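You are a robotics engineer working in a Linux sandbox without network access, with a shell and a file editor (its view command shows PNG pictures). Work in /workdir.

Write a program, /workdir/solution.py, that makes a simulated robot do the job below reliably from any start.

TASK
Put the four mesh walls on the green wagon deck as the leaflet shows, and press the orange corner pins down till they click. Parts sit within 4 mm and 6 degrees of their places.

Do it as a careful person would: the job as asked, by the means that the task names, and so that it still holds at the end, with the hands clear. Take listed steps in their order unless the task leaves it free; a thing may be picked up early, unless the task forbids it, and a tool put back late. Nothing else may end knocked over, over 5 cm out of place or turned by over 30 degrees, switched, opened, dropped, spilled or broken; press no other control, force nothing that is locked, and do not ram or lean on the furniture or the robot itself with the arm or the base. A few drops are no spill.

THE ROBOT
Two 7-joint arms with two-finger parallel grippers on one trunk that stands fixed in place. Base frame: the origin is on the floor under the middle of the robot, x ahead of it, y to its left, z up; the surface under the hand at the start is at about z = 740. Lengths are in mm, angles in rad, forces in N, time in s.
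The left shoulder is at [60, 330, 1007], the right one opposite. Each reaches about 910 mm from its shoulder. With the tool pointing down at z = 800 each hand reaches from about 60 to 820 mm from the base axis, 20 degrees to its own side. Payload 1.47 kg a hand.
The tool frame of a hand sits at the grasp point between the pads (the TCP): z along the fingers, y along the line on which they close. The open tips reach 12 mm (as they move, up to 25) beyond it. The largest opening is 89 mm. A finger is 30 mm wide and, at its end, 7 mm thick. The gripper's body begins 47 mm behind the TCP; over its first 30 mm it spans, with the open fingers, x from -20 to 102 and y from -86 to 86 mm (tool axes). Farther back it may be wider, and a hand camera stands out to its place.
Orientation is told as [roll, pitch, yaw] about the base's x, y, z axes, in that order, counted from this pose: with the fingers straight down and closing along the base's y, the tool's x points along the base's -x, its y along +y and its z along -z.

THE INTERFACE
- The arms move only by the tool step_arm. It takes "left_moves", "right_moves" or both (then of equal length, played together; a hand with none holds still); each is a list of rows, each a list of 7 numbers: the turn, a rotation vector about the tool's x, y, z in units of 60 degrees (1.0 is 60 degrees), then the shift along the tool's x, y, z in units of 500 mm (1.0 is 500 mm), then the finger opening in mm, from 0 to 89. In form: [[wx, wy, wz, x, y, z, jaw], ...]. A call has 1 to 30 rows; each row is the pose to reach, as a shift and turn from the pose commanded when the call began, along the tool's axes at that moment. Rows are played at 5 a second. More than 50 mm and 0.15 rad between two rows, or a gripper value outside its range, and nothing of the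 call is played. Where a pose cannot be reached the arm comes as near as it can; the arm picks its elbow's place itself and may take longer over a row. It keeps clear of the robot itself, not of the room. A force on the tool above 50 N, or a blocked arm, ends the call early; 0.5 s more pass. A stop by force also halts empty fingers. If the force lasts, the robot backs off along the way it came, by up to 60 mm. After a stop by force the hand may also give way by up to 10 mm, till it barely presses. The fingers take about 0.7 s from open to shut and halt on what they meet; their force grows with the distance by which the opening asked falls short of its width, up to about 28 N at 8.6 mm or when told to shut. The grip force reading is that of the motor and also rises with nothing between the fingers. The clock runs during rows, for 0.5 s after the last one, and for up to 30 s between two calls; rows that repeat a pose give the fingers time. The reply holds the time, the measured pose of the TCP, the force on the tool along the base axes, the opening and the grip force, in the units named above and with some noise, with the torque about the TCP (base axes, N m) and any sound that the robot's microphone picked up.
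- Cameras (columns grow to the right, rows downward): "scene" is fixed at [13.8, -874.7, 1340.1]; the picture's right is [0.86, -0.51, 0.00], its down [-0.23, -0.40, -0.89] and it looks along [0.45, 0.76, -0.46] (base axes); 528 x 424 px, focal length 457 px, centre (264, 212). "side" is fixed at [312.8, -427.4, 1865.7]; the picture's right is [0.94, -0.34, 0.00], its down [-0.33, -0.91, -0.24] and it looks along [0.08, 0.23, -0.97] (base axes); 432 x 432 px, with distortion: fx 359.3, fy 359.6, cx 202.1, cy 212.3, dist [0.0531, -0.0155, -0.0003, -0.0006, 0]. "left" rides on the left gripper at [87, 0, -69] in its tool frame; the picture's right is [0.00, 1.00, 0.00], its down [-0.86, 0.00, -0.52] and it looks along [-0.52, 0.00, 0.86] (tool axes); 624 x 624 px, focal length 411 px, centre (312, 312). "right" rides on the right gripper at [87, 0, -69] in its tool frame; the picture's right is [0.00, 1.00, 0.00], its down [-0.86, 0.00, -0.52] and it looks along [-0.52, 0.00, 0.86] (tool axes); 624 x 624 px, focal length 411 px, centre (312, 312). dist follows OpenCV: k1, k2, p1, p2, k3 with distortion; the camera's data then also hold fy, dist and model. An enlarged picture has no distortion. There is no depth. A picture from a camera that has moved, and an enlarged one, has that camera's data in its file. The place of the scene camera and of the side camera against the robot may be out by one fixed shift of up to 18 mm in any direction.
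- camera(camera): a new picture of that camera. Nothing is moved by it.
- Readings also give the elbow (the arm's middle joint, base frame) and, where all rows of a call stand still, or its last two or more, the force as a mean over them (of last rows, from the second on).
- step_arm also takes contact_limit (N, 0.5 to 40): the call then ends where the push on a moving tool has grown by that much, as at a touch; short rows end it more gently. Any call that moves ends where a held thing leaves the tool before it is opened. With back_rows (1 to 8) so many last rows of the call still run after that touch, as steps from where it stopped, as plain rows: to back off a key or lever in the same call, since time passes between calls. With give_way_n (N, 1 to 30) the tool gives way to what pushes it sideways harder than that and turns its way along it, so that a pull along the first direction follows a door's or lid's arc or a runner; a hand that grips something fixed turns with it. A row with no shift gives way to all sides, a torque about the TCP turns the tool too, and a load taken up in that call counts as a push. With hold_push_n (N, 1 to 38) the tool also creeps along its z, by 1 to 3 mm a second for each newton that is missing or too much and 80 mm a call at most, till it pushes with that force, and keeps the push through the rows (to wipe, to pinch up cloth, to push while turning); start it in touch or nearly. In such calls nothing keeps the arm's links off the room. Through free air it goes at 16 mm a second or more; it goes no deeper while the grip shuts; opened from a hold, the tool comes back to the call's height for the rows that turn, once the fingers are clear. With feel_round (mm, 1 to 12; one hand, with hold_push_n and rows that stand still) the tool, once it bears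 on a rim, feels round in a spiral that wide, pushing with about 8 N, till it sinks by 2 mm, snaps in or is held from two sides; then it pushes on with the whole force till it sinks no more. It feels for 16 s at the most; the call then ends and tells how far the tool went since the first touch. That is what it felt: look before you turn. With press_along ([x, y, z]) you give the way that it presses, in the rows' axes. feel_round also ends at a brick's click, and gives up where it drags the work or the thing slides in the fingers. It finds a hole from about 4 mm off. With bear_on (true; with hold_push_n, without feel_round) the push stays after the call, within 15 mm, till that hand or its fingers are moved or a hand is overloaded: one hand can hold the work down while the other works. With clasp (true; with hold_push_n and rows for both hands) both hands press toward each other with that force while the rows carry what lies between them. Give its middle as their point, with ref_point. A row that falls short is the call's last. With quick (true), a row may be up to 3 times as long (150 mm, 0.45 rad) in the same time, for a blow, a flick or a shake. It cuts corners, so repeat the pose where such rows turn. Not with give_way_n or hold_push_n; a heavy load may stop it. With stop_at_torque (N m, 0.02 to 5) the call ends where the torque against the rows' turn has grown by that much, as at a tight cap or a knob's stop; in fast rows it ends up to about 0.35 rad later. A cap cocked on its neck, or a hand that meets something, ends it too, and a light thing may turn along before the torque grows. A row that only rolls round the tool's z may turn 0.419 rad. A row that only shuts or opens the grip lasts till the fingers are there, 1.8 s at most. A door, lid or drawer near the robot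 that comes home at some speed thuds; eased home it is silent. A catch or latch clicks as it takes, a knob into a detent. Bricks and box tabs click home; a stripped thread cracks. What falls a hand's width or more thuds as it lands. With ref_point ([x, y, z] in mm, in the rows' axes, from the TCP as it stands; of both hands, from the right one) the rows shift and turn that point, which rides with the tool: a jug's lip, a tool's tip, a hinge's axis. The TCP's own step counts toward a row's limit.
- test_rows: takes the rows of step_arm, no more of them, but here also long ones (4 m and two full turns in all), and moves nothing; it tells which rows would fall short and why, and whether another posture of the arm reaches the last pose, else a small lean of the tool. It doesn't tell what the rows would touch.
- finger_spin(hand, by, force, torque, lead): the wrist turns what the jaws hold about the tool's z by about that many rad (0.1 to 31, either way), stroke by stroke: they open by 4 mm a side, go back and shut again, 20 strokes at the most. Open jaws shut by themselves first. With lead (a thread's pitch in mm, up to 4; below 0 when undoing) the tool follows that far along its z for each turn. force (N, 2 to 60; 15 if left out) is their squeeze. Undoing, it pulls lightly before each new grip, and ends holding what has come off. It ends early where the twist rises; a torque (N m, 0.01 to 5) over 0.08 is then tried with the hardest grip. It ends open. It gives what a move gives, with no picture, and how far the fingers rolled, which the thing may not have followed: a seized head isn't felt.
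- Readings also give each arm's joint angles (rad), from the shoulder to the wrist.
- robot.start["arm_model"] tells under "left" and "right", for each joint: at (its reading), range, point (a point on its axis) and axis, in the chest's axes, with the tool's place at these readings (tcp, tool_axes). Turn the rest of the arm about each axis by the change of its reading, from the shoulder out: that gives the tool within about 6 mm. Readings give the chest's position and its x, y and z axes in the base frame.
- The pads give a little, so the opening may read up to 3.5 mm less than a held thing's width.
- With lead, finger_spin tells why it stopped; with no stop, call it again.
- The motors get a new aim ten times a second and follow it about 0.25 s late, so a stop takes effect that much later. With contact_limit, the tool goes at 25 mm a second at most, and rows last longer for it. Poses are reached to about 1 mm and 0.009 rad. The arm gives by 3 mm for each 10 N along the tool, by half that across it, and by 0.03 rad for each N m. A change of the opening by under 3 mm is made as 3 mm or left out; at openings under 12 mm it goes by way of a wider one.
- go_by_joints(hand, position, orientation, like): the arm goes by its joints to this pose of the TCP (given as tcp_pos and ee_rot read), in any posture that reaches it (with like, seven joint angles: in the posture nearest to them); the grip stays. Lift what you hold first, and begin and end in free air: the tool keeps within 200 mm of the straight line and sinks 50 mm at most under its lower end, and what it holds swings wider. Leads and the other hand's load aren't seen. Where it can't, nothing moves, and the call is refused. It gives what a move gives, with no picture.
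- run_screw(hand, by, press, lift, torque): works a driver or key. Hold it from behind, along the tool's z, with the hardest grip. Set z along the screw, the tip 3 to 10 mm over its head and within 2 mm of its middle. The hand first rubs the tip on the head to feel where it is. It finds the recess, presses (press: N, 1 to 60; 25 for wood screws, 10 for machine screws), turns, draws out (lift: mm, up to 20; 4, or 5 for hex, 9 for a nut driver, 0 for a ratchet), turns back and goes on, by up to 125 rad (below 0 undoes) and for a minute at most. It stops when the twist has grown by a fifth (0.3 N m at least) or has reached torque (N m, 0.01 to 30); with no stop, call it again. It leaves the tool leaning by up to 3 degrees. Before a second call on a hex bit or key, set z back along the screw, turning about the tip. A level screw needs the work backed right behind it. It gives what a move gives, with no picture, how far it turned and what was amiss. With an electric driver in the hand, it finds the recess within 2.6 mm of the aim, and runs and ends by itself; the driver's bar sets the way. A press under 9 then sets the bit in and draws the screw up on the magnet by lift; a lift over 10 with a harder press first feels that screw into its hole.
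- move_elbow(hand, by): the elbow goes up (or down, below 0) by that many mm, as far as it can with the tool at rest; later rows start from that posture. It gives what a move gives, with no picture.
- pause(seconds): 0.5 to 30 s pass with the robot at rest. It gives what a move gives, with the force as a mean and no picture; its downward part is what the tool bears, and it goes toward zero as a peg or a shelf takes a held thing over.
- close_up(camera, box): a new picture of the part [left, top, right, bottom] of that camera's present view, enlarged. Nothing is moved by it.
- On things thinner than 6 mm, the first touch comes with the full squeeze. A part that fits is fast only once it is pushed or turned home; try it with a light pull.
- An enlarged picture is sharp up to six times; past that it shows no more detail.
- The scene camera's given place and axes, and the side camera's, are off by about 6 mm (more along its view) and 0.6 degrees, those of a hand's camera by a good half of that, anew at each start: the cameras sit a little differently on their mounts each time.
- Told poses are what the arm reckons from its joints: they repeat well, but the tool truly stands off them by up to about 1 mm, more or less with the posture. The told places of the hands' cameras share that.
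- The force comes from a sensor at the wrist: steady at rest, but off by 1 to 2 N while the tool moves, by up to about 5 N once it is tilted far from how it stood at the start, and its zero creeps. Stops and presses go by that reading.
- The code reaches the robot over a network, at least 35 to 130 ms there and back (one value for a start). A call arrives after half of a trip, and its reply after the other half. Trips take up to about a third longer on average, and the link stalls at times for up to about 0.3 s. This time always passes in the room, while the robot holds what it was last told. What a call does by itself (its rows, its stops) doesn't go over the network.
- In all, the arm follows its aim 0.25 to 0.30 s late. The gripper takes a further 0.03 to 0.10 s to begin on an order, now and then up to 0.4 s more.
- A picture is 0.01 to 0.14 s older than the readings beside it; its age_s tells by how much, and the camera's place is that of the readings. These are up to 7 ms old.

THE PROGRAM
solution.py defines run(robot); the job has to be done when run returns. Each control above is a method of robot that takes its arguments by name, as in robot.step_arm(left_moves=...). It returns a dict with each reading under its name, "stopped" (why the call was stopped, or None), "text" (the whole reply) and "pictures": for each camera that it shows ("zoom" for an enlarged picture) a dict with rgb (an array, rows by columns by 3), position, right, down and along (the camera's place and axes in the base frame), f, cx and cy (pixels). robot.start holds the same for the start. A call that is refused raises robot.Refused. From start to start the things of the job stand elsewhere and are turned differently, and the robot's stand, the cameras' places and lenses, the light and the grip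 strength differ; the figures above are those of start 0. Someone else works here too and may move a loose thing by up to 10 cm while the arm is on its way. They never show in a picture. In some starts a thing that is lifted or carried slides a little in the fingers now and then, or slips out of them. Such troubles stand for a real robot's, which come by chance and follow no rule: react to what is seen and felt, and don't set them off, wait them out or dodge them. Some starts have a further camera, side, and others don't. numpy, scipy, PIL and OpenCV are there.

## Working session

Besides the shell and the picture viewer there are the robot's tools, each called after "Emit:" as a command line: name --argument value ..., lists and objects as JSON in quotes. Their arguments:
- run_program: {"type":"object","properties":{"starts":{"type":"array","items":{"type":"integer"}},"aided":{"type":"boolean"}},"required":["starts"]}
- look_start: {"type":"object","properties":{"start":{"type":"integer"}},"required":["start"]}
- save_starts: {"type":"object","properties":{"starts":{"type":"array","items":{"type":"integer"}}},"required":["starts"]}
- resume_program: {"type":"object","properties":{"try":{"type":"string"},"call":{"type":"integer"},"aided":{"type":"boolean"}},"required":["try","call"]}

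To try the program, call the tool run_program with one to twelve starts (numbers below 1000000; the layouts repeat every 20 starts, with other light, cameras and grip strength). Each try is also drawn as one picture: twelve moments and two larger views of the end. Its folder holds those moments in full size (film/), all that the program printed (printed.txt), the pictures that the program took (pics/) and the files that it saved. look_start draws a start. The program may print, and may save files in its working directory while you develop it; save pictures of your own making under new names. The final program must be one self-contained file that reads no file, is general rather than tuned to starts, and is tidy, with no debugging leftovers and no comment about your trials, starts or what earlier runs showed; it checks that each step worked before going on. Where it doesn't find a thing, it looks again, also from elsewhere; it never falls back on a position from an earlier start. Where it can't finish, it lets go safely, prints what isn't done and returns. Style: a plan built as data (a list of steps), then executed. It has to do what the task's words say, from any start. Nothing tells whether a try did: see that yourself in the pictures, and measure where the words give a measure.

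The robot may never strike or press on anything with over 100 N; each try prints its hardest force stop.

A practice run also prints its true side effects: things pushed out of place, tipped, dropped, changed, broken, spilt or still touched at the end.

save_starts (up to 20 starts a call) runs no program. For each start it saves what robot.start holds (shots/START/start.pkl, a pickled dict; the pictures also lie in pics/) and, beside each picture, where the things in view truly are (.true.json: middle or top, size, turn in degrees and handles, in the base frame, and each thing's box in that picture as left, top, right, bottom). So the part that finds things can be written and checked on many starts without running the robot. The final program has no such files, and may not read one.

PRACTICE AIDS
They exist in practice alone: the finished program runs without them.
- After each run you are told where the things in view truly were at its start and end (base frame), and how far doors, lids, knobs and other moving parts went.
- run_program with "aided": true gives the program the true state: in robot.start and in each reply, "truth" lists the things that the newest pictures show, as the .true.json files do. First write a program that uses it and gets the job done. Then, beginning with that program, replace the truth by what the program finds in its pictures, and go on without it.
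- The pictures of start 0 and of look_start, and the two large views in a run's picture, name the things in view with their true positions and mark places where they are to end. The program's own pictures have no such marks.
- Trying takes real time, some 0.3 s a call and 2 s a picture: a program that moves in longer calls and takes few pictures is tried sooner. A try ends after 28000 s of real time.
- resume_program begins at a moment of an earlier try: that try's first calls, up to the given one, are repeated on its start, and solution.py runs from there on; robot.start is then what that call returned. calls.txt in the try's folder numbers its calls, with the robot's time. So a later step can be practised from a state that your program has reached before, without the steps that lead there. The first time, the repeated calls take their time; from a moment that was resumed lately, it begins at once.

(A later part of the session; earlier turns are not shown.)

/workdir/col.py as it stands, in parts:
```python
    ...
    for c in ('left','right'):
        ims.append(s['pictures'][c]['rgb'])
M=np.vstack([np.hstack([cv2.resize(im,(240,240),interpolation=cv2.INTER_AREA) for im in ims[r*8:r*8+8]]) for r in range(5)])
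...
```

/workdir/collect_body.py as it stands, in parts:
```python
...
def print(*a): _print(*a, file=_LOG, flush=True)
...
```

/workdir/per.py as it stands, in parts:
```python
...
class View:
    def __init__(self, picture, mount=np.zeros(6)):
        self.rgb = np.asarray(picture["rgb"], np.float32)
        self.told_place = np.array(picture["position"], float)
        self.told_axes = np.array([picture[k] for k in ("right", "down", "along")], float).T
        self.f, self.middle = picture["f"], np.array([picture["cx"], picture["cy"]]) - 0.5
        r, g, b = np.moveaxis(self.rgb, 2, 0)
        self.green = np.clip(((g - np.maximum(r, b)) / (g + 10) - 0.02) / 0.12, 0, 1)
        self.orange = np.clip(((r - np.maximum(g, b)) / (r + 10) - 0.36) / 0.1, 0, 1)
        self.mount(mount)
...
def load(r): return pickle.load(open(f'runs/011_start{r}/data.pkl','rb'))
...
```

```bash
cd /workdir && cat > core.py <<'E'
"""Stand the four mesh walls on the wagon deck and lock them with the four corner pins.

The hand cameras find the deck by its holes, the walls by their eyes and the pins by their heads.
The job is then planned as a list of steps; each step looks, acts and looks again until its part
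is seen in its place. Lengths are in mm, angles in rad and forces in N; points are in the base
frame unless their name says otherwise.
"""
from dataclasses import dataclass

import cv2
import numpy as np
from scipy import ndimage
from scipy.optimize import least_squares
from scipy.signal import fftconvolve
from scipy.spatial import cKDTree
from scipy.spatial.transform import Rotation

UP = np.array([0.0, 0.0, 1.0])

# The robot
TABLE_Z = 740
SHOULDER = np.array([60.0, 330.0])
CAMERA_PLACE = np.array([87.0, 0.0, -69.0])
CAMERA_AXES = np.array([[0, 1, 0], [-0.856, 0, -0.517], [-0.517, 0, 0.856]]).T
CAMERA_FOCAL, CAMERA_SIZE = 411, 624
SHUT_TIPS = 24
PARK = np.array([380.0, 520.0, 1100.0])
EASY_POSTURE = [-0.5, -0.4, 0.0, 2.1, 0.0, 1.43, -0.5]

# The kit. The deck's own frame lies in the middle of its top face, with y along the long sides.
DECK_ABOVE_TABLE = 32
CORNERS = [(x, y, 0) for x in (-115, 115) for y in (-200, 200)]
PEG_HOLES = [(i * x, j * y, 0) for x, y in ((115, 130), (62.5, 200)) for i in (-1, 1) for j in (-1, 1)]
HOLES = np.array(CORNERS + PEG_HOLES, float)
HOLE_RADII = [3.5] * len(CORNERS) + [4.5] * len(PEG_HOLES)
WALL_HEIGHT, BAR, PEG_LENGTH = 100, 12, 17
EYE_RADII = (5.0, 7.4)
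PIN_LENGTH, HEAD_WIDTH, HEAD_HEIGHT = 134, 20, 22
HEAD_SEEN_BELOW_TOP = 7
PIN_HOME_TOP = WALL_HEIGHT + HEAD_HEIGHT


@dataclass(frozen=True)
class WallKind:
    name: str
    length: float
    eye_span: float
    eye_drop: float


SHORT_END = WallKind("short end", 210, 230, 22)
LONG_SIDE = WallKind("long side", 380, 400, 0)

# The way of working
GRIP_DEPTH = 8
CARRY_HEIGHT = 268
LOOK_HEIGHT = 320
ATTEMPTS = 5
PRESS_LIMIT = 42

# Camera stations of the left hand as (place, heading, lean); the right hand's are mirrored.
DECK_SEARCH = [((400, 30, 1170), 0, 0.45), ((400, 250, 1170), 0, 0.45), ((560, 120, 1130), 0, 0.45),
               ((420, 150, 1170), 0, 0.0)]
SURVEY_FROM_DECK = [((-20, 30, 360), 0, 0.45), ((130, 0, 320), 0, 0.0), ((40, -60, 400), -np.pi / 2, 0.0),
                    ((150, 290, 390), 0, 0.0), ((70, 340, 400), 0, 0.45), ((60, 230, 390), np.pi / 2, 0.0),
                    ((-10, 130, 320), np.pi / 2, 0.25)]


class Trouble(Exception):
    """Something did not go as planned; the text says what."""


# ---------------------------------------------------------------- geometry

def unit(vector):
    return vector / np.linalg.norm(vector)


def turned(rotation_vector):
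    return Rotation.from_rotvec(rotation_vector).as_matrix()


def level_direction(heading):
    return np.array([np.cos(heading), np.sin(heading), 0.0])


def facing(heading, lean=0.0):
    """Tool axes with the fingers down and the camera towards heading, leaning out that way."""
    return turned(heading * UP) @ np.diag([1.0, -1.0, -1.0]) @ turned([0, lean, 0])


def upright_along(line, towards):
    """Tool axes with x along a line, in the sense nearer to towards, and the fingers downward."""
    x = unit(line) * (1 if line @ towards >= 0 else -1)
    z = unit(x * x[2] - UP)
    return np.stack([x, np.cross(z, x), z], axis=1)


def level_grid(middle, half, step):
    ticks = np.arange(-half, half + step / 2, step)
    x, y = np.meshgrid(ticks, ticks, indexing="ij")
    return middle + np.stack([x, y, 0 * x], axis=-1)


def distance(points, point):
    return np.linalg.norm(points - point, axis=-1)


def peak(values):
    return np.unravel_index(values.argmax(), values.shape)


def cross_rays(rays):
    """The point nearest to some (origin, direction) rays, and by how much the worst one misses it."""
    across = [np.eye(3) - np.outer(direction, direction) for _, direction in rays]
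    point = np.linalg.lstsq(sum(across), sum(a @ ray[0] for a, ray in zip(across, rays)), rcond=None)[0]
    return point, max(np.linalg.norm(a @ (point - ray[0])) for a, ray in zip(across, rays))


@dataclass
class Deck:
    middle: np.ndarray
    yaw: float

    def point(self, on_deck):
        return self.middle + np.asarray(on_deck, float) @ turned(self.yaw * UP).T


# ---------------------------------------------------------------- pictures

class View:
    """A hand camera's picture, with the camera's pose corrected by the error of its mount."""

    def __init__(self, picture, mount):
        self.rgb = np.asarray(picture["rgb"], np.float32)
        self.told_place = np.array(picture["position"], float)
        self.told_axes = np.array([picture[axis] for axis in ("right", "down", "along")], float).T
        self.focal = picture["f"]
        self.middle = np.array([picture["cx"], picture["cy"]]) - 0.5
        self.remount(mount)

    def remount(self, mount):
        self.place = self.told_place + self.told_axes @ mount[:3]
        self.axes = self.told_axes @ turned(mount[3:])

    def pixel(self, points):
        seen = (points - self.place) @ self.axes
        return self.middle + self.focal * seen[..., :2] / np.maximum(seen[..., 2:], 1.0)

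    def ray(self, pixel):
        return unit(self.axes @ np.append((pixel - self.middle) / self.focal, 1))

    def on_level(self, pixel, z):
        ray = self.ray(pixel)
        return self.place + ray * (z - self.place[2]) / ray[2]

    def sample(self, image, grid, outside=0.0):
        """An image of this view's size, read where a two-dimensional grid of points shows in it."""
        return cv2.remap(image, self.pixel(grid).astype(np.float32), None, cv2.INTER_LINEAR,
                         borderValue=(outside,) * 3)

    def behind_open_fingers(self):
        rows, columns = np.indices(self.rgb.shape[:2])
        side, down = np.abs(columns - self.middle[0]) / self.focal, (rows - self.middle[1]) / self.focal
        return (down > 0.62) | ((down > 0.12) & (side > 0.28))


def greenness(rgb):
    red, green, blue = np.moveaxis(rgb, -1, 0)
    return np.clip(((green - np.maximum(red, blue)) / (green + 10) - 0.02) / 0.12, 0, 1)


def orangeness(rgb):
    red, green, blue = np.moveaxis(rgb, -1, 0)
    return (red - 2 * green + blue) / (red + 20) * (red > blue + 10)


def edge_field(view, grid, step):
    """Edges on a grid as complex numbers: twice their direction, and a size that levels off at 1."""
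    shade = cv2.GaussianBlur(np.log(view.sample(view.rgb, grid) + 12), (0, 0), 0.28 / step)
    slope = (np.gradient(shade, axis=0) + 1j * np.gradient(shade, axis=1)) / step
    edges = (slope ** 2).sum(axis=-1)
    return edges / (np.abs(edges) + 0.04)


def outline_match(edges, weight, normal):
    """How fully an outline, given by its weight and its normals, shows at each place."""
    kernel = weight * np.exp(-2j * np.angle(normal)) / weight.sum()
    return np.maximum(fftconvolve(edges, kernel[::-1, ::-1], "same").real, 0)


# ---------------------------------------------------------------- finding the deck

def hole_likeness(view, grid, step):
    """The green paint on a grid, and how much each cell looks like a hole with paint all round."""
    rgb = view.sample(view.rgb, grid)
    paint = np.maximum(rgb[..., 1] - rgb[..., 0], 0)
    soft = cv2.GaussianBlur(paint, (0, 0), 1.0 / step)
    rim = np.array([np.roll(soft, np.round(7 / step * level_direction(angle)[:2]).astype(int), (0, 1))
                    for angle in np.arange(12) * np.pi / 6])
    core = cv2.GaussianBlur(paint, (0, 0), 1.8 / step)
    return paint, (rim.min(axis=0) - core) / (rim.max(axis=0) + 3)


def match_deck(view):
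    """The deck whose pattern of holes shows in the view, or None."""
    best_votes, best = 6.5, None
    for z in TABLE_Z + DECK_ABOVE_TABLE + np.array([0, -25, 25]):
        grid = level_grid(view.on_level(view.middle - [0, 60], z), 450, 1.0)
        likeness = hole_likeness(view, grid, 1.0)[1]
        spots = grid[(likeness == ndimage.maximum_filter(likeness, 15)) & (likeness > 0.25)]
        if len(spots) < 7:
            continue
        tree = cKDTree(spots)
        for yaw in np.radians(np.arange(-90, 90)):
            holes = HOLES @ turned(yaw * UP).T
            middles = (spots[:, None] - holes).reshape(-1, 3)
            misses = tree.query(middles[:, None] + holes, distance_upper_bound=12)[0]
            votes = np.clip(1 - (misses / 12) ** 2, 0, 1).sum(axis=1)
            if votes.max() > best_votes:
                best_votes, best = votes.max(), Deck(middles[votes.argmax()], yaw)
    return best


def spot_hole(view, guess, radius, reach, step=0.3):
    """The pixel of the hole near guess, or None."""
    grid = level_grid(guess, reach + 8, step)
    paint, likeness = hole_likeness(view, grid, step)
    likeness *= distance(grid, guess) < reach
    if likeness.max() < 0.25:
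        return None
    middle = grid[peak(likeness)]
    for _ in range(4):
        away = distance(grid, middle)
        rim = np.median(paint[(away > radius + 1.7) & (away < radius + 3.2)])
        bare = np.clip((0.8 - paint / (rim + 0.01)) / 0.6, 0, 1) * (away < radius + 2)
        if not -2.3 < np.sqrt(bare.sum() / np.pi) * step - radius < 1.2:
            return None
        middle = np.tensordot(bare, grid, 2) / bare.sum()
    return view.pixel(middle)


def fit_deck(views, deck, mount, reach, freedom):
    """Fit the deck's pose and the camera's mount to the holes in some views.

    freedom tells how far each of the mount's six numbers and the deck's x, y, z and yaw may be off.
    Returns the deck, the mount and the number of sightings that agree with them.
    """
    sightings = [(view, index, spot_hole(view, place, HOLE_RADII[index], reach))
                 for view in views for index, place in enumerate(deck.point(HOLES))]
    sightings = [sighting for sighting in sightings if sighting[2] is not None]

    def unpack(scaled):
        change = scaled * freedom
        return Deck(deck.middle + change[6:9], deck.yaw + change[9]), mount + change[:6]

    def misses(scaled):
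        new_deck, new_mount = unpack(scaled)
        for view in views:
            view.remount(new_mount)
        holes = new_deck.point(HOLES)
        return np.array([view.pixel(holes[index]) - pixel for view, index, pixel in sightings]).reshape(-1, 2)

    scaled = least_squares(lambda s: np.append(2 * misses(s), s), np.zeros(10), loss="soft_l1").x
    return *unpack(scaled), int((distance(misses(scaled), 0) < 2).sum())


# ---------------------------------------------------------------- finding the parts

def solid_where(views, images, grid):
    """How much each point of a grid has a colour in all the views that see it."""
    seen = np.array([view.sample(image, grid, np.nan) for view, image in zip(views, images)])
    return np.nan_to_num(seen, nan=1.0).min(axis=0) * (np.isfinite(seen).sum(axis=0) >= 2)


def colour_images(views, colour):
    return [np.where(view.behind_open_fingers(), np.nan, colour(view.rgb)).astype(np.float32) for view in views]


def near_line(points, ends, margin):
    share = np.clip((points - ends[0]) @ (ends[1] - ends[0]) / distance(*ends) ** 2, 0, 1)
    return distance(points[..., :2], (ends[0] + share[..., None] * (ends[1] - ends[0]))[..., :2]) < margin


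def find_wall(views, deck, kind, known, step=2.0):
    """The rough places of the eyes of a standing wall that is none of the known ones, or None."""
    top = deck.middle + WALL_HEIGHT * UP
    grid = level_grid(top - 0.7 * BAR * UP, 600, step)
    solid = solid_where(views, colour_images(views, greenness), grid).astype(np.float32)
    for ends in known:
        solid[near_line(grid, ends, BAR)] = 0
    cells = np.indices(solid.shape).transpose(1, 2, 0) - len(solid) // 2
    beyond, beside = round((kind.eye_span / 2 + 20) / step), round(25 / step)
    best_score, best = 0.55, None
    for heading in np.radians(np.arange(-90, 90, 1.5)):
        lookup = (cells @ turned(heading * UP)[:2, :2].T + len(solid) // 2).astype(np.float32)
        aligned = cv2.remap(solid, lookup[..., 1], lookup[..., 0], cv2.INTER_LINEAR)
        strip, patch = cv2.blur(aligned, (5, round(kind.length / step))), cv2.blur(aligned, (5, 7))
        score = strip - 0.3 * sum(np.roll(patch, sense * beyond, 0) + np.roll(strip, sense * beside, 1)
                                  for sense in (-1, 1))
        if score.max() > best_score:
            middle = top + np.append(lookup[peak(score)] - len(solid) // 2, -kind.eye_drop / step) * step
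            best_score = score.max()
            best = middle + np.outer([-0.5, 0.5], kind.eye_span * level_direction(heading))
    return best


def find_head(views, deck, known, step=4.0):
    """The rough place of an orange pin head that is none of the known ones, or None."""
    images = colour_images(views, lambda rgb: np.clip((orangeness(rgb) - 0.1) / 0.1, 0, 1))
    grid = np.array([level_grid(deck.middle + height * UP, 600, step) for height in np.arange(-32, 220, step)])
    solid = ndimage.uniform_filter([solid_where(views, images, level) for level in grid], 5)
    for head in known:
        solid[distance(grid[..., :2], head[:2]) < 1.5 * HEAD_WIDTH] = 0
    return grid[peak(solid)] if solid.max() > 0.35 else None


def spot_eye(view, guess, reach, step=0.25):
    """The pixel of the wall's eye near guess, or None."""
    grid = level_grid(guess, reach + 12, step)
    edges = edge_field(view, grid, step)
    offset = level_grid(np.zeros(3), 11, step) @ [1, 1j, 0]
    match = np.max([outline_match(edges, sum(np.exp(-8 * (np.abs(offset) - size * radius) ** 2) / radius
                                             for radius in EYE_RADII), offset)
                    for size in np.geomspace(0.86, 1.3, 18)], axis=0)
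    away = distance(grid, guess)
    best = peak((match - 0.005 * away) * (away < reach))
    if match[best] < 0.55:
        return None
    crest = np.maximum(match - 0.85 * match[best], 0) * (distance(grid, grid[best]) < 1)
    return view.pixel(np.tensordot(crest, grid, 2) / crest.sum())


def spot_head(view, guess, reach, step=0.25):
    """The pixel of the pin head near guess, or None."""
    grid = level_grid(guess, reach + HEAD_WIDTH, step)
    orange = cv2.GaussianBlur(orangeness(view.sample(view.rgb, grid)), (0, 0), 0.4 / step)
    broad = cv2.GaussianBlur(orange, (0, 0), 4 / step)
    best = peak(np.where(distance(grid, guess) < reach, broad, -1))
    ground = np.median(orange)
    labels = ndimage.label(orange > (broad[best] + ground) / 2)[0]
    blob = ndimage.binary_fill_holes(labels == labels[best])
    if broad[best] < ground + 0.15 or not 0.5 < blob.sum() * (step / HEAD_WIDTH) ** 2 < 1.7:
        return None
    return view.pixel(grid[blob].mean(axis=0))


# ---------------------------------------------------------------- seeing what a hand holds

def held_wall_depth(view, place, axes):
    """How far a held wall's top lies beyond the grasp point, from its bar's width, or None."""
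    red, green, _ = np.moveaxis(cv2.GaussianBlur(view.rgb, (0, 0), 1.5), -1, 0)
    rise = np.gradient((green - red) / (green + 40), axis=1).astype(np.float32)
    edges = rise / (np.abs(rise) + 0.015)
    depths, shifts = np.meshgrid(np.arange(-16, 26, 0.25), np.arange(-1.6, 1.7, 0.1), indexing="ij")
    match = 1.0
    for side in (-1, 1):
        lines = np.broadcast_arrays(np.linspace(45, 78, 40), shifts.reshape(-1, 1) + side * BAR / 2,
                                    depths.reshape(-1, 1) + 2)
        match *= np.maximum(-side * view.sample(edges, place + np.stack(lines, -1) @ axes.T).mean(axis=1), 0)
    return depths.flat[match.argmax()] if match.max() > 0.2 else None


def held_pin_reach(view, place, axes):
    """How far a held pin's tip lies beyond the grasp point, from its head's lower rim, or None."""
    depths = np.arange(-5, 45, 0.2)
    front = np.stack(np.broadcast_arrays(HEAD_WIDTH / 2, np.linspace(-2, 2, 9)[:, None], depths), -1)
    orange = orangeness(view.sample(view.rgb, place + front @ axes.T).mean(axis=0))
    fall = ndimage.gaussian_filter1d(-orange, 3, order=1)
    return depths[fall.argmax()] + PIN_LENGTH - HEAD_HEIGHT + 1 if fall.max() > 0.02 else None


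def spot_tip(view, guess, step=0.2):
    """The place of a hanging pin's tip near guess and level with it, or None."""
    sight = unit(guess - view.place)
    across = unit(np.cross(sight, UP))
    flat = level_grid(np.zeros(3), 24, step)
    grid = guess + flat[..., :1] * np.cross(sight, across) + flat[..., 1:2] * across
    edges = edge_field(view, grid, step)
    ahead, aside, _ = np.moveaxis(level_grid(np.zeros(3), 12, step), -1, 0)
    shape = np.abs(aside) < np.interp(-ahead, [-0.7, -0.4, 0.6, 1.9, 2.9], [0, 1, 2, 2.9, 3.05])
    shape = cv2.GaussianBlur(shape.astype(float), (0, 0), 0.25 / step)
    normal = np.gradient(shape, axis=0) + 1j * np.gradient(shape, axis=1)
    stretches = (ahead > -2, (ahead <= -2) & (aside > 0), (ahead <= -2) & (aside < 0))
    match = np.cbrt(np.prod([outline_match(edges, stretch * np.abs(normal), normal) for stretch in stretches], 0))
    match *= distance(flat, 0) < 12
    return view.on_level(view.pixel(grid[peak(match)]), guess[2]) if match.max() > 0.55 else None


# ---------------------------------------------------------------- the hands

class Hand:
    """One arm with its gripper and camera, and the deck's pose as this arm reckons it."""

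    def __init__(self, robot, name):
        self.robot, self.name = robot, name
        self.side = 1 if name == "left" else -1
        self.mirror = np.array([1, self.side, 1])
        self.mount = np.zeros(6)
        self.deck = None
        self.jaw = 89
        self.holding = False
        self.read(robot.start)

    def read(self, reply):
        self.place = np.array(reply[f"{self.name}_tcp_pos"], float)
        self.axes = Rotation.from_euler("xyz", reply[f"{self.name}_ee_rot"]).as_matrix() @ np.diag([-1, 1, -1])
        self.force = np.array(reply[f"{self.name}_ft_force"], float)
        self.width = reply[f"{self.name}_grip_width"]
        heard = [line for line in reply.get("text", "").splitlines() if "heard:" in line]
        self.clicked = any(word in line for line in heard for word in ("snap", "click"))

    def shift(self, shift, turn=np.zeros(3), stride=40, rest=1, **options):
        """Shift and turn the tool, both told along the base's axes. Returns whether it was stopped."""
        count = int(np.clip(np.ceil(max(np.linalg.norm(shift) / stride, np.linalg.norm(turn) / 0.13)), 1, 26))
        whole = np.append(turn @ self.axes / (np.pi / 3), shift @ self.axes / 500)
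        rows = [[*(whole * min(row / count, 1)).tolist(), self.jaw] for row in range(1, count + rest + 1)]
        reply = self.robot.step_arm(**{f"{self.name}_moves": rows}, **options)
        self.read(reply)
        if self.holding and self.width < BAR / 2:
            self.holding = False
            raise Trouble("it slipped out of the fingers")
        return bool(reply["stopped"])

    def turn_to(self, axes):
        return Rotation.from_matrix(axes @ self.axes.T).as_rotvec()

    def move(self, place, axes, **options):
        """Go straight to a pose; a wide turn goes by way of facing ahead, which the wrist can follow."""
        if np.linalg.norm(self.turn_to(axes)) > 2.2:
            if self.shift((place - self.place) / 2, self.turn_to(facing(0)), **options):
                return True
        return self.shift(place - self.place, self.turn_to(axes), **options)

    def travel(self, place, axes):
        if self.move(place, axes):
            raise Trouble(f"the {self.name} hand was stopped on its way")

    def settle(self, place, axes):
        """Take out what is left of the error in the tool's pose."""
        for _ in range(4):
            if distance(self.place, place) < 0.3 and np.linalg.norm(self.turn_to(axes)) < 0.002:
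                return
            self.move(place, axes, contact_limit=10)
        if distance(self.place, place) > 2:
            raise Trouble(f"the {self.name} hand cannot reach its place")

    def rise_to(self, z):
        if self.place[2] < z - 2:
            self.shift((z - self.place[2]) * UP)

    def set_jaw(self, opening):
        self.jaw, self.holding = opening, False
        self.shift(np.zeros(3), rest=3)

    def park(self):
        """Go up and out to the side, into a posture from which the whole kit is in easy reach."""
        self.rise_to(PARK[2] - 30)
        try:
            self.read(self.robot.go_by_joints(hand=self.name, position=(PARK * self.mirror).tolist(),
                                              orientation=[0, 0, np.pi], like=EASY_POSTURE))
        except self.robot.Refused:
            self.move(PARK * self.mirror, facing(0))

    def put_camera(self, place, heading, lean):
        self.jaw = 89
        axes = facing(heading, lean)
        self.travel(place - axes @ CAMERA_PLACE, axes)

    def put_camera_over(self, point):
        """Look down from above a point, facing so that the wrist is neither cramped nor stretched."""
        def strain(heading):
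            reach = distance((point - 155 * level_direction(heading))[:2], SHOULDER * self.mirror[:2])
            return max(0, 250 - reach, reach - 560) + 10 * abs(heading - now)

        now = np.arctan2(self.axes[1, 0], self.axes[0, 0])
        height = max(self.deck.middle[2] + LOOK_HEIGHT, point[2] + 190)
        self.put_camera(np.append(point[:2], height), min(np.linspace(-np.pi / 2, np.pi / 2, 13), key=strain), 0.3)

    def look(self):
        return View(self.robot.camera(camera=self.name)["pictures"][self.name], self.mount)

    def look_closely(self, point, radius):
        """An enlarged picture of a ball of that radius round a point."""
        seen = ((point - self.place) @ self.axes - CAMERA_PLACE) @ CAMERA_AXES
        half = int(np.clip(CAMERA_FOCAL * radius / seen[2], 52, CAMERA_SIZE / 2))
        middle = np.clip(CAMERA_SIZE / 2 + CAMERA_FOCAL * seen[:2] / seen[2], half, CAMERA_SIZE - half).astype(int)
        box = [*(middle - half).tolist(), *(middle + half).tolist()]
        return View(self.robot.close_up(camera=self.name, box=box)["pictures"]["zoom"], self.mount)

    def pinpoint(self, guess, across, spot, reach=32):
        """Where a feature near guess is, by sightings from stations on either side of it, or None."""
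        rays = []
        for tried, offset in enumerate((-30, 30, -5, 55)):
            if tried - len(rays) >= 2:
                break
            self.put_camera_over(guess + offset * across)
            view = self.look_closely(guess, reach + 14)
            pixel = spot(view, guess, reach)
            if pixel is None:
                continue
            ray = (view.place, view.ray(pixel))
            for other in rays:
                point, miss = cross_rays([other, ray])
                if miss < 0.7 and distance(other[0], ray[0]) > 20 and abs(point[2] - guess[2]) < 60:
                    return point
            rays.append(ray)
        return None

    def look_round(self, point):
        """Pictures of a point's wider surroundings from several sides."""
        views = []
        for angle in np.arange(6) * np.pi / 3:
            self.put_camera_over(np.append((point + 110 * level_direction(angle))[:2], self.deck.middle[2] + 200))
            views.append(self.look())
        return views

    def take(self, place, axes, width):
        """Come down over a part, grip it and lift it to the carrying height."""
        carry_z, away = self.deck.middle[2] + CARRY_HEIGHT, -axes[:, 2]
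        self.jaw = width + 28
        self.travel(place + 130 * away, axes)
        self.travel(place + 45 * away, axes)
        self.settle(place + 45 * away, axes)
        if self.move(place, axes, stride=8, contact_limit=6):
            raise Trouble("the fingers met something on the way down")
        self.settle(place, axes)
        self.set_jaw(0)
        if abs(self.width - width) > 4:
            raise Trouble("the fingers did not close on it")
        self.holding = True
        if self.shift(30 * away, stride=12, rest=0, contact_limit=20):
            raise Trouble("it is stuck")
        self.rise_to(carry_z)

    def let_go(self):
        """Open a little and rise clear of the kit."""
        self.set_jaw(min(self.width + 28, 89))
        self.rise_to(self.deck.middle[2] + LOOK_HEIGHT - 90)


# ---------------------------------------------------------------- the parts and their steps

@dataclass(eq=False)
class Wall:
    kind: WallKind
    eyes: np.ndarray

    def grip(self, hand, eyes):
        """The tool's pose on the middle of the top bar when the eyes are at these places."""
        axes = upright_along(eyes[1] - eyes[0], np.array([1, -hand.side, 0]))
        return eyes.mean(axis=0) + (GRIP_DEPTH - self.kind.eye_drop) * axes[:, 2], axes


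@dataclass(eq=False)
class Pin:
    head: np.ndarray
    clicked: bool = False


@dataclass
class Step:
    stage: int
    text: str
    action: callable
    hand: Hand
    part: object
    on_deck: np.ndarray


class Job:
    def __init__(self, robot):
        self.hands = self.left, self.right = Hand(robot, "left"), Hand(robot, "right")
        self.walls, self.pins = [], []

    # Looking the kit over

    def clear_hands(self):
        for hand in self.hands:
            hand.rise_to(PARK[2] - 30)
        for hand in sorted(self.hands, key=lambda hand: -hand.side * hand.place[1]):
            hand.park()

    def find_deck(self):
        for hand in self.hands:
            for place, heading, lean in DECK_SEARCH:
                hand.put_camera(place * hand.mirror, heading * hand.side, lean)
                view = hand.look()
                deck = match_deck(view)
                if deck is not None:
                    return hand, fit_deck([view], deck, hand.mount, 12, [0] * 6 + [20, 20, 20, 0.1])[0]
            hand.park()
        raise Trouble("the deck was not found")

    def survey(self, hand, deck, aside=0):
        """Look the kit over with one hand, and gauge its camera's mount on the deck's holes."""
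        views = []
        for place, heading, lean in SURVEY_FROM_DECK:
            hand.put_camera(deck.middle + np.add(place, [aside, aside, 0]) * hand.mirror, heading * hand.side, lean)
            views.append(hand.look())
        hand.park()
        for reach in (14, 4):
            deck, mount, agreed = fit_deck(views, deck, hand.mount, reach, [4] * 3 + [0.007] * 3 + [20, 20, 20, 0.1])
            hand.deck, hand.mount = deck, mount
        return views, agreed >= 24

    def find_kit(self):
        first, deck = self.find_deck()
        views = []
        for aside in (0, 35, -35):
            gauged = []
            for hand in sorted(self.hands, key=lambda hand: hand is not first):
                new_views, good = self.survey(hand, deck, aside)
                views += new_views
                gauged.append(good)
            deck, self.walls, self.pins = first.deck, [], []
            for kind in (LONG_SIDE, LONG_SIDE, SHORT_END, SHORT_END):
                eyes = find_wall(views, deck, kind, [wall.eyes for wall in self.walls])
                self.walls += [] if eyes is None else [Wall(kind, eyes)]
            for _ in CORNERS:
                head = find_head(views, deck, [pin.head for pin in self.pins])
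                self.pins += [] if head is None else [Pin(head)]
            if all(gauged) and len(self.walls) == len(self.pins) == 4:
                return
        raise Trouble(f"only {len(self.walls)} walls and {len(self.pins)} pins were made out round the deck")

    # The plan

    def plan(self):
        """The leaflet's order: the short ends, the long sides, then the pins."""
        deck = self.left.deck
        corners = {(x > 0, y > 0): np.array([x, y, 0.0]) for x, y, _ in CORNERS}
        steps = []

        def from_left(parts, place):
            return sorted(parts, key=lambda part: -place(part)[1])

        def walls(kind):
            return from_left([wall for wall in self.walls if wall.kind is kind], lambda wall: wall.eyes.mean(axis=0))

        for hand, wall in zip(self.hands, walls(SHORT_END)):
            ends = np.array([corners[far, hand is self.left] for far in (False, True)])
            steps.append(Step(1, f"the {hand.name} short end", self.stand_wall, hand, wall, ends))
        for hand, wall in zip(self.hands, walls(LONG_SIDE)):
            far = (hand is self.left) == (deck.middle[1] >= 0)
            ends = np.array([corners[far, left] for left in (False, True)])
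            steps.append(Step(2, f"the {'far' if far else 'near'} long side", self.stand_wall, hand, wall, ends))
        pins = from_left(self.pins, lambda pin: pin.head)
        for hand, pair in zip(self.hands, (pins[:2], pins[2:])):
            for far, pin in zip((False, True), sorted(pair, key=lambda pin: pin.head[0])):
                text = f"the {'far' if far else 'near'} {hand.name} pin"
                steps.append(Step(3, text, self.lock_corner, hand, pin, corners[far, hand is self.left]))
        return steps

    def carry_out(self, step):
        """Repeat a step's action until that finds its part in place. Returns whether it did."""
        for _ in range(ATTEMPTS + 2):
            try:
                if step.action(step.hand, step.part, step.on_deck):
                    return True
            except Trouble as trouble:
                print(f"{step.text}: {trouble}")
                step.hand.let_go()
        return False

    # Walls

    def sight_wall(self, hand, wall, guess):
        """The places of both eyes of a wall that stands near guess, or None."""
        across = unit(np.cross(UP, guess[1] - guess[0]))
        eyes = np.array(guess)
        for end in sorted((0, 1), key=lambda end: distance(guess[end], hand.place)):
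            eye = hand.pinpoint(guess[end], across, spot_eye)
            if eye is None:
                return None
            eyes[end] = eye
        return eyes if abs(distance(*eyes) - wall.kind.eye_span) < 3 else None

    def locate_wall(self, hand, wall):
        eyes = self.sight_wall(hand, wall, wall.eyes)
        if eyes is None:
            others = [other.eyes for other in self.walls if other is not wall]
            guess = find_wall(hand.look_round(wall.eyes.mean(axis=0)), hand.deck, wall.kind, others)
            eyes = None if guess is None else self.sight_wall(hand, wall, guess)
        if eyes is None:
            raise Trouble("it is not seen standing anywhere")
        wall.eyes = eyes

    def check_deck(self, hand, wall, corners):
        """Measure the deck afresh from over a wall's place, with the hand turned as it will be there."""
        place, axes = wall.grip(hand, hand.deck.point(corners))
        heading = np.arctan2(axes[1, 0], axes[0, 0])
        hand.put_camera(place + (wall.kind.eye_span / 2 - 40) * axes[:, 0] + 340 * UP, heading, 0.0)
        deck, _, agreed = fit_deck([hand.look()], hand.deck, hand.mount, 10, [0] * 6 + [1.5, 1.5, 0, 0.005])
        if agreed >= 2:
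            hand.deck = deck

    def stand_wall(self, hand, wall, corners):
        def seated_eyes():
            return hand.deck.point(corners + (WALL_HEIGHT - wall.kind.eye_drop) * UP)

        self.locate_wall(hand, wall)
        if min(distance(wall.eyes[::sense], seated_eyes()).max() for sense in (1, -1)) < 3.5:
            return True
        self.check_deck(hand, wall, corners)
        hand.take(*wall.grip(hand, wall.eyes), BAR)
        seat, axes = wall.grip(hand, seated_eyes())
        hand.travel(np.append(seat[:2], hand.place[2]), axes)
        wall.eyes = seated_eyes()
        self.lower_wall(hand, seat, axes)
        hand.let_go()
        return False

    def lower_wall(self, hand, seat, axes):
        """Lower a held wall's pegs into their holes, feeling about for them if they land on the frame."""
        def slid():
            view = hand.look_closely(hand.place + hand.axes @ [62, 0, 0], 20)
            depth = held_wall_depth(view, hand.place, hand.axes)
            return (0 if depth is None else depth + GRIP_DEPTH) * UP

        hand.settle(np.append(seat[:2], hand.place[2]), axes)
        hand.move(seat + slid() + (PEG_LENGTH + 14) * UP, axes, stride=8, contact_limit=5)
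        for along, across in ((0, 0), (0, 0), (2, 0), (-2, 0), (0, 2.5), (0, -2.5), (2, 2.5), (-2, -2.5), (2, -2.5),
                              (-2, 2.5)):
            aim = seat + slid() + axes @ [along, across, 0]
            hand.settle(aim + (PEG_LENGTH + 14) * UP, axes)
            hand.shift(-(PEG_LENGTH + 24) * UP, stride=5, contact_limit=8)
            if hand.place[2] - aim[2] < 0.7 * PEG_LENGTH:
                return
            hand.shift(18 * UP, stride=10)
        raise Trouble("its pegs do not find their holes")

    # Pins

    def locate_pin(self, hand, pin):
        across = level_direction(hand.deck.yaw)
        head = hand.pinpoint(pin.head, across, spot_head)
        if head is None:
            others = [other.head for other in self.pins if other is not pin]
            guess = find_head(hand.look_round(pin.head), hand.deck, others)
            head = None if guess is None else hand.pinpoint(guess, across, spot_head)
        if head is None:
            raise Trouble("it is not seen anywhere")
        pin.head = head

    def lock_corner(self, hand, pin, corner):
        eye = hand.deck.point(corner + WALL_HEIGHT * UP)
        axes = upright_along(level_direction(hand.deck.yaw + np.pi / 2), eye - hand.deck.middle)
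        self.locate_pin(hand, pin)
        top = pin.head + HEAD_SEEN_BELOW_TOP * UP
        if distance(top[:2], eye[:2]) < 8 and top[2] > eye[2]:
            if pin.clicked and top[2] < eye[2] + HEAD_HEIGHT + 3:
                return True
            pin.clicked = self.press_pin(hand, top, eye, axes)
            pin.head = np.append(eye[:2], hand.place[2] - SHUT_TIPS - HEAD_SEEN_BELOW_TOP)
            hand.move(hand.place + 100 * UP, axes)
            return False
        hand.take(top - GRIP_DEPTH * UP, axes, HEAD_WIDTH)
        hand.travel(np.append(eye[:2], hand.deck.middle[2] + CARRY_HEIGHT + 10), axes)
        pin.head = eye + 80 * UP
        self.thread_pin(hand, eye, axes)
        hand.let_go()
        return False

    def thread_pin(self, hand, eye, axes):
        """Lower a held pin through a corner's two eyes, aiming its tip at the upper one by sight."""
        def look():
            view = hand.look_closely(hand.place + hand.axes @ [0, 0, 50], 52)
            reach = held_pin_reach(view, hand.place, hand.axes)
            return view, PIN_LENGTH - GRIP_DEPTH if reach is None else reach

        reach = look()[1]
        for along, across in ((0, 0), (0, 0), (2, 0), (-2, 0), (0, 2), (0, -2), (4, 0), (-4, 0)):
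            hover = eye + (reach + 20) * UP
            hand.move(hover, axes, stride=8, contact_limit=3)
            hand.settle(hover, axes)
            view, reach = look()
            tip = spot_tip(view, hand.place + reach * hand.axes[:, 2])
            pixel = spot_eye(view, eye, 5)
            target = eye if pixel is None else view.on_level(pixel, eye[2])
            aim = target + axes @ [along, across, 0] + (reach * UP if tip is None else hand.place - tip)
            hand.settle(aim + 12 * UP, axes)
            dragged = hand.shift(-70 * UP, stride=5, contact_limit=3)
            reach = look()[1]
            if eye[2] - (hand.place[2] - reach) > 35 and (dragged or tip is not None):
                return
            hand.shift((eye[2] + reach + 20 - hand.place[2]) * UP, stride=10)
        raise Trouble("its tip does not find the eyes")

    def press_pin(self, hand, top, eye, axes):
        """Press a threaded pin home with the shut fingertips. Returns whether it clicked."""
        home_z = eye[2] + HEAD_HEIGHT + SHUT_TIPS
        start = np.append(eye[:2], top[2] + SHUT_TIPS + 12)
        hand.jaw = 0
        hand.travel(np.append(eye[:2], max(start[2] + 20, hand.place[2])), axes)
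        hand.travel(start, axes)
        hand.settle(start, axes)
        unloaded = hand.force
        hand.shift(-25 * UP, stride=5, contact_limit=3)
        for _ in range(26):
            push = hand.force - unloaded
            if hand.clicked or push[2] > PRESS_LIMIT - 6 or hand.place[2] < home_z - 5:
                break
            tip_in_deck = hand.place[2] < home_z + 13
            sideways = 0.4 * push[:2] if tip_in_deck else eye[:2] - hand.place[:2]
            hand.shift(np.append(sideways, -6), hand.turn_to(axes))
        return hand.clicked


def run(robot):
    job = Job(robot)
    try:
        job.clear_hands()
        job.find_kit()
    except Trouble as trouble:
        print(f"Nothing is assembled: {trouble}.")
        job.clear_hands()
        return
    undone = []
    for step in job.plan():
        blocked = any(earlier.stage < step.stage for earlier in undone)
        if blocked or not job.carry_out(step):
            undone.append(step)
        if not blocked:
            step.hand.park()
    print("Not done: " + ", ".join(step.text for step in undone) + "." if undone else "The wagon bed is assembled.")
E
cat > devtail.py <<'E'


# ======== development only ========
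import pickle as _pk, time as _tm, traceback as _tb, functools as _ft
np.set_printoptions(suppress=True, precision=2, linewidth=220)
_LOG = open("log.txt", "w"); _REC = []; _T = [0.0]; _N = [0]
def log(*a): print("%6.1f #%d" % (_T[0], _N[0]), *a, file=_LOG, flush=True)
class _Proxy:
    def __init__(s, r): s._r = r; s.start = r.start; s.Refused = r.Refused
    def __getattr__(s, n):
        def f(**kw):
            try: out = getattr(s._r, n)(**kw)
            except s.Refused as e: log("REFUSED", n, e); raise
            _N[0] += 1
            _T[0] = out.get("time_s", _T[0])
            h = kw.get("hand") or kw.get("camera") or ("left" if "left_moves" in kw else "right")
            if n in ("camera", "close_up"): log("      pic", n, h, kw.get("box", ""))
            else:
                extra = [l[:110] for l in out["text"].split("\n") if "heard:" in l]
                log("      ", n[:4], h[0], np.array(out[h + "_tcp_pos"]), np.array(out[h + "_ee_rot"]).round(3).tolist(), "F", out[h + "_ft_force"], "T", out[h + "_ft_torque"], "w", out[h + "_grip_width"],
                    "q", np.round(out[h + "_joint angles"], 1).tolist(), (out["stopped"] or "")[:60], *extra)
            if out.get("truth") is not None and n in ("camera", "close_up"):
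                T = out["truth"]; T = T["things"] if isinstance(T, dict) else T
                _REC.append((_N[0], T))
            return out
        return f
def _show(x):
    if isinstance(x, np.ndarray): return str(x.round(2).tolist()) if x.size < 10 else "arr"
    if isinstance(x, (tuple, list)): return "(" + ", ".join(_show(y) for y in x) + ")" if len(x) < 6 else "[%d]" % len(x)
    if isinstance(x, Deck): return "Deck(%s, %.2f deg)" % (_show(x.middle), np.degrees(x.yaw))
    if isinstance(x, (float, np.floating)): return "%.2f" % x
    if isinstance(x, Step): return x.text
    if isinstance(x, (int, bool, str, type(None), np.bool_)): return str(x)
    return "."
def _trace(f, name):
    @_ft.wraps(f)
    def g(*a, **k):
        try: r = f(*a, **k)
        except Trouble as e: log(name, _show(a), "TROUBLE", e); raise
        log(name, _show(a), "->", _show(r)); return r
    return g
for _n in ("match_deck", "fit_deck", "find_wall", "find_head", "spot_eye", "spot_head", "held_wall_depth", "held_pin_reach", "spot_tip"):
    if _n in globals(): globals()[_n] = _trace(globals()[_n], _n)
for _c, _ns in ((Hand, ("pinpoint", "take")), (Job, ("carry_out", "sight_wall", "lower_wall", "thread_pin", "press_pin"))):
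    for _n in _ns:
        if hasattr(_c, _n): setattr(_c, _n, _trace(getattr(_c, _n), _n))
_run = run
def run(robot):
    try: _run(_Proxy(robot))
    except Exception: log(_tb.format_exc()); raise
    finally:
        if _REC: _pk.dump(_REC, open("truth.pkl", "wb"))
E
cat > t4.py <<'E'
import core as c, pickle, numpy as np, time, per
np.set_printoptions(suppress=True,precision=1,linewidth=200)
for r in (14,29,31,1,6,18):
    d=per.load(r); D=d[0]['D']; views=[]; t=time.time(); M={}
    for side in ('left','right'):
        V=[c.View(e['pic'],np.zeros(6)) for e in d if e['tag']=='survey' and e['side']==side]
        deck=c.match_deck(V[4]); deck=c.fit_deck([V[4]],deck,np.zeros(6),12,[0]*6+[20,20,20,.1])[0]; d0=deck.middle-D
        m=np.zeros(6)
        for reach in (14,4): deck,m,n=c.fit_deck(V,deck,m,reach,[4]*3+[.007]*3+[20,20,20,.1])
        print(r,side,d0,deck.middle-D,n,m[:3],'%.1f'%(time.time()-t)); views+=V; M[side]=m
    known=[]
    for k in (c.LONG_SIDE,c.LONG_SIDE,c.SHORT_END,c.SHORT_END):
        known.append(c.find_wall(views,deck,k,known))
    print([(k-D).round().tolist() for k in known],'%.1f'%(time.time()-t))
    hs=[]
    for k in range(5): hs.append(c.find_head(views,deck,hs))
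    print([None if k is None else (k-D).round().tolist() for k in hs],'%.1f'%(time.time()-t))
    for i,e in enumerate(d):
        if i==0: continue
        v=c.View(e['pic'],M[e['side']])
        if e['tag']=='head':
            g=v.on_level(np.array([312,312.]),878); p=c.spot_head(v,g,12); print('   head',v.on_level(p,878)-D)
        if e['tag']=='pin_low':
            re=c.held_pin_reach(v,e['tcp'],e['R']); tip=c.spot_tip(v,e['tcp']+re*e['R'][:,2]); g=np.append(e['tcp'][:2],872); p=c.spot_eye(v,g,5)
            print('   pin %.1f'%re,None if tip is None else tip-e['tcp'],None if p is None else v.on_level(p,872)-g)
E
python3 t4.py
```

```text
14 left [-1.4  1.4 -2.5] [-0.2 -0.2 -0.3] 58 [-1.1 -1.  -1.9] 1.3
14 right [ 1.2 -2.9 -6.7] [ 0.8 -0.9 -0.3] 57 [-1.2 -2.5 -6.6] 3.4
[[[177.0, 425.0, 100.0], [177.0, 25.0, 100.0]], [[177.0, -19.0, 100.0], [177.0, -419.0, 100.0]], [[-122.0, -285.0, 78.0], [108.0, -285.0, 78.0]], [[-122.0, 285.0, 78.0], [108.0, 285.0, 78.0]]] 7.7
[[-67.0, -365.0, 100.0], [-67.0, 367.0, 96.0], [25.0, 363.0, 100.0], [25.0, -365.0, 100.0], None] 19.7
   head [-66.  364.8 106. ]
   pin 124.8 [  -0.     1.3 -124.8] [-0.5 -0.7  0. ]
   head [ 23.8 364.9 106. ]
   pin 124.4 [   1.6    1.5 -124.4] [ 0.8 -0.1  0. ]
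   head [ -66.8 -366.   106. ]
   pin 124.8 [   1.1    0.1 -124.8] [ 0.3 -1.3  0. ]
   head [  23.1 -365.7  106. ]
   pin 125.2 [  -0.6   -0.3 -125.2] [-0.  -2.2  0. ]
29 left [-0.3 -4.2 -3.9] [0.9 0.1 0. ] 55 [-2.1  0.8 -4.1] 0.8
29 right [ 5.3  1.2 -5. ] [-0.7  0.9  0.4] 56 [ 0.8  4.2 -5.6] 1.7
[[[177.0, 417.0, 100.0], [177.0, 17.0, 100.0]], [[170.0, -416.0, 100.0], [181.0, -16.0, 100.0]], [[-124.0, -285.0, 78.0], [106.0, -285.0, 78.0]], [[-124.0, 285.0, 78.0], [106.0, 285.0, 78.0]]] 5.7
[[-65.0, 365.0, 104.0], [23.0, 365.0, 104.0], [-65.0, -363.0, 104.0], [23.0, -363.0, 100.0], None] 17.0
   head [-65.5 365.6 106. ]
   pin 123.0 [   2.1   -0.8 -123. ] [1.6 0.6 0. ]
   head [ 24.6 365.5 106. ]
   pin 124.6 [   1.7    0.7 -124.6] [1.  1.7 0. ]
   head [ -66.3 -364.7  106. ]
   pin 124.6 [  -0.6   -0.6 -124.6] [-1.3  0.   0. ]
   head [  23.6 -364.5  106. ]
   pin 124.4 [  -1.     0.2 -124.4] [-0.2  1.2  0. ]
31 left [-0.   2.1  1.8] [ 0.2 -0.2  0.5] 57 [ 3.5 -0.6  0.9] 0.7
31 right [ 1.2 -7.6  0. ] [ 0.8 -0.3 -0.6] 57 [-5.4  2.   0.9] 1.5
[[[177.0, -18.0, 99.0], [177.0, -418.0, 99.0]], [[177.0, 362.0, 99.0], [177.0, -38.0, 99.0]], [[-122.0, 286.0, 77.0], [108.0, 286.0, 77.0]], [[-124.0, -284.0, 77.0], [106.0, -284.0, 77.0]]] 5.2
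[[-67.0, 368.0, 99.0], [25.0, 364.0, 103.0], [25.0, -364.0, 99.0], [-63.0, -364.0, 99.0], None] 15.7
   head [-65.8 365.  106. ]
   pin 126.0 [   1.4   -0.2 -126. ] [ 0.6 -0.6  0. ]
   head [ 24. 365. 106.]
   pin 124.2 [   1.9    0.6 -124.2] [-0.2 -1.   0. ]
   head [ -65.2 -365.4  106. ]
   pin 126.2 [   2.6   -1.2 -126.2] [1.5 0.1 0. ]
   head [  25.4 -365.4  106. ]
   pin 125.0 [   2.5   -1.8 -125. ] [ 1.3 -1.1  0. ]
1 left [4.4 2.1 7.5] [ 0.4 -0.1 -0.7] 59 [1.  1.8 8.2] 1.7
1 right [-2.6  1.8 -1.1] [ 0.5 -0.3 -1.2] 53 [ 3.  -2.1 -0.4] 2.3
[[[176.0, -18.0, 99.0], [176.0, -418.0, 99.0]], [[168.0, 414.0, 99.0], [178.0, 14.0, 99.0]], [[-123.0, 286.0, 77.0], [107.0, 286.0, 77.0]], [[-123.0, -286.0, 77.0], [107.0, -286.0, 77.0]]] 5.7
[[24.0, -368.0, 99.0], [-68.0, -368.0, 99.0], [24.0, 364.0, 103.0], [-68.0, 364.0, 99.0], None] 16.1
6 left [-3.1  1.  -4.3] [-0.7  0.3  0.1] 49 [-0.6 -0.3 -3.9] 0.7
6 right [-3.6  2.6  4.5] [-1.   1.2 -0.7] 58 [ 0.6 -1.4  5.2] 1.4
[[[175.0, 417.0, 99.0], [175.0, 17.0, 99.0]], [[170.0, -415.0, 99.0], [181.0, -16.0, 99.0]], [[-124.0, 285.0, 77.0], [106.0, 285.0, 77.0]], [[-124.0, -285.0, 77.0], [106.0, -285.0, 77.0]]] 4.8
[[-65.0, -363.0, 103.0], [23.0, -363.0, 99.0], [-65.0, 365.0, 99.0], [23.0, 365.0, 99.0], None] 15.5
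18 left [-2.3  2.1 -0.9] [-1.1  0.1  0.2] 58 [ 3.5  0.8 -0.8] 0.7
18 right [2.9 0.6 8.5] [-0.1 -1.4 -0.3] 52 [-0.1  1.2  8.4] 1.4
[[[176.0, 425.0, 100.0], [176.0, 25.0, 100.0]], [[169.0, -418.0, 100.0], [180.0, -18.0, 100.0]], [[-123.0, 285.0, 78.0], [107.0, 285.0, 78.0]], [[-125.0, -287.0, 78.0], [105.0, -287.0, 78.0]]] 4.9
[[-64.0, -365.0, 104.0], [24.0, -365.0, 100.0], [24.0, 363.0, 100.0], [-64.0, 363.0, 100.0], None] 15.6
```

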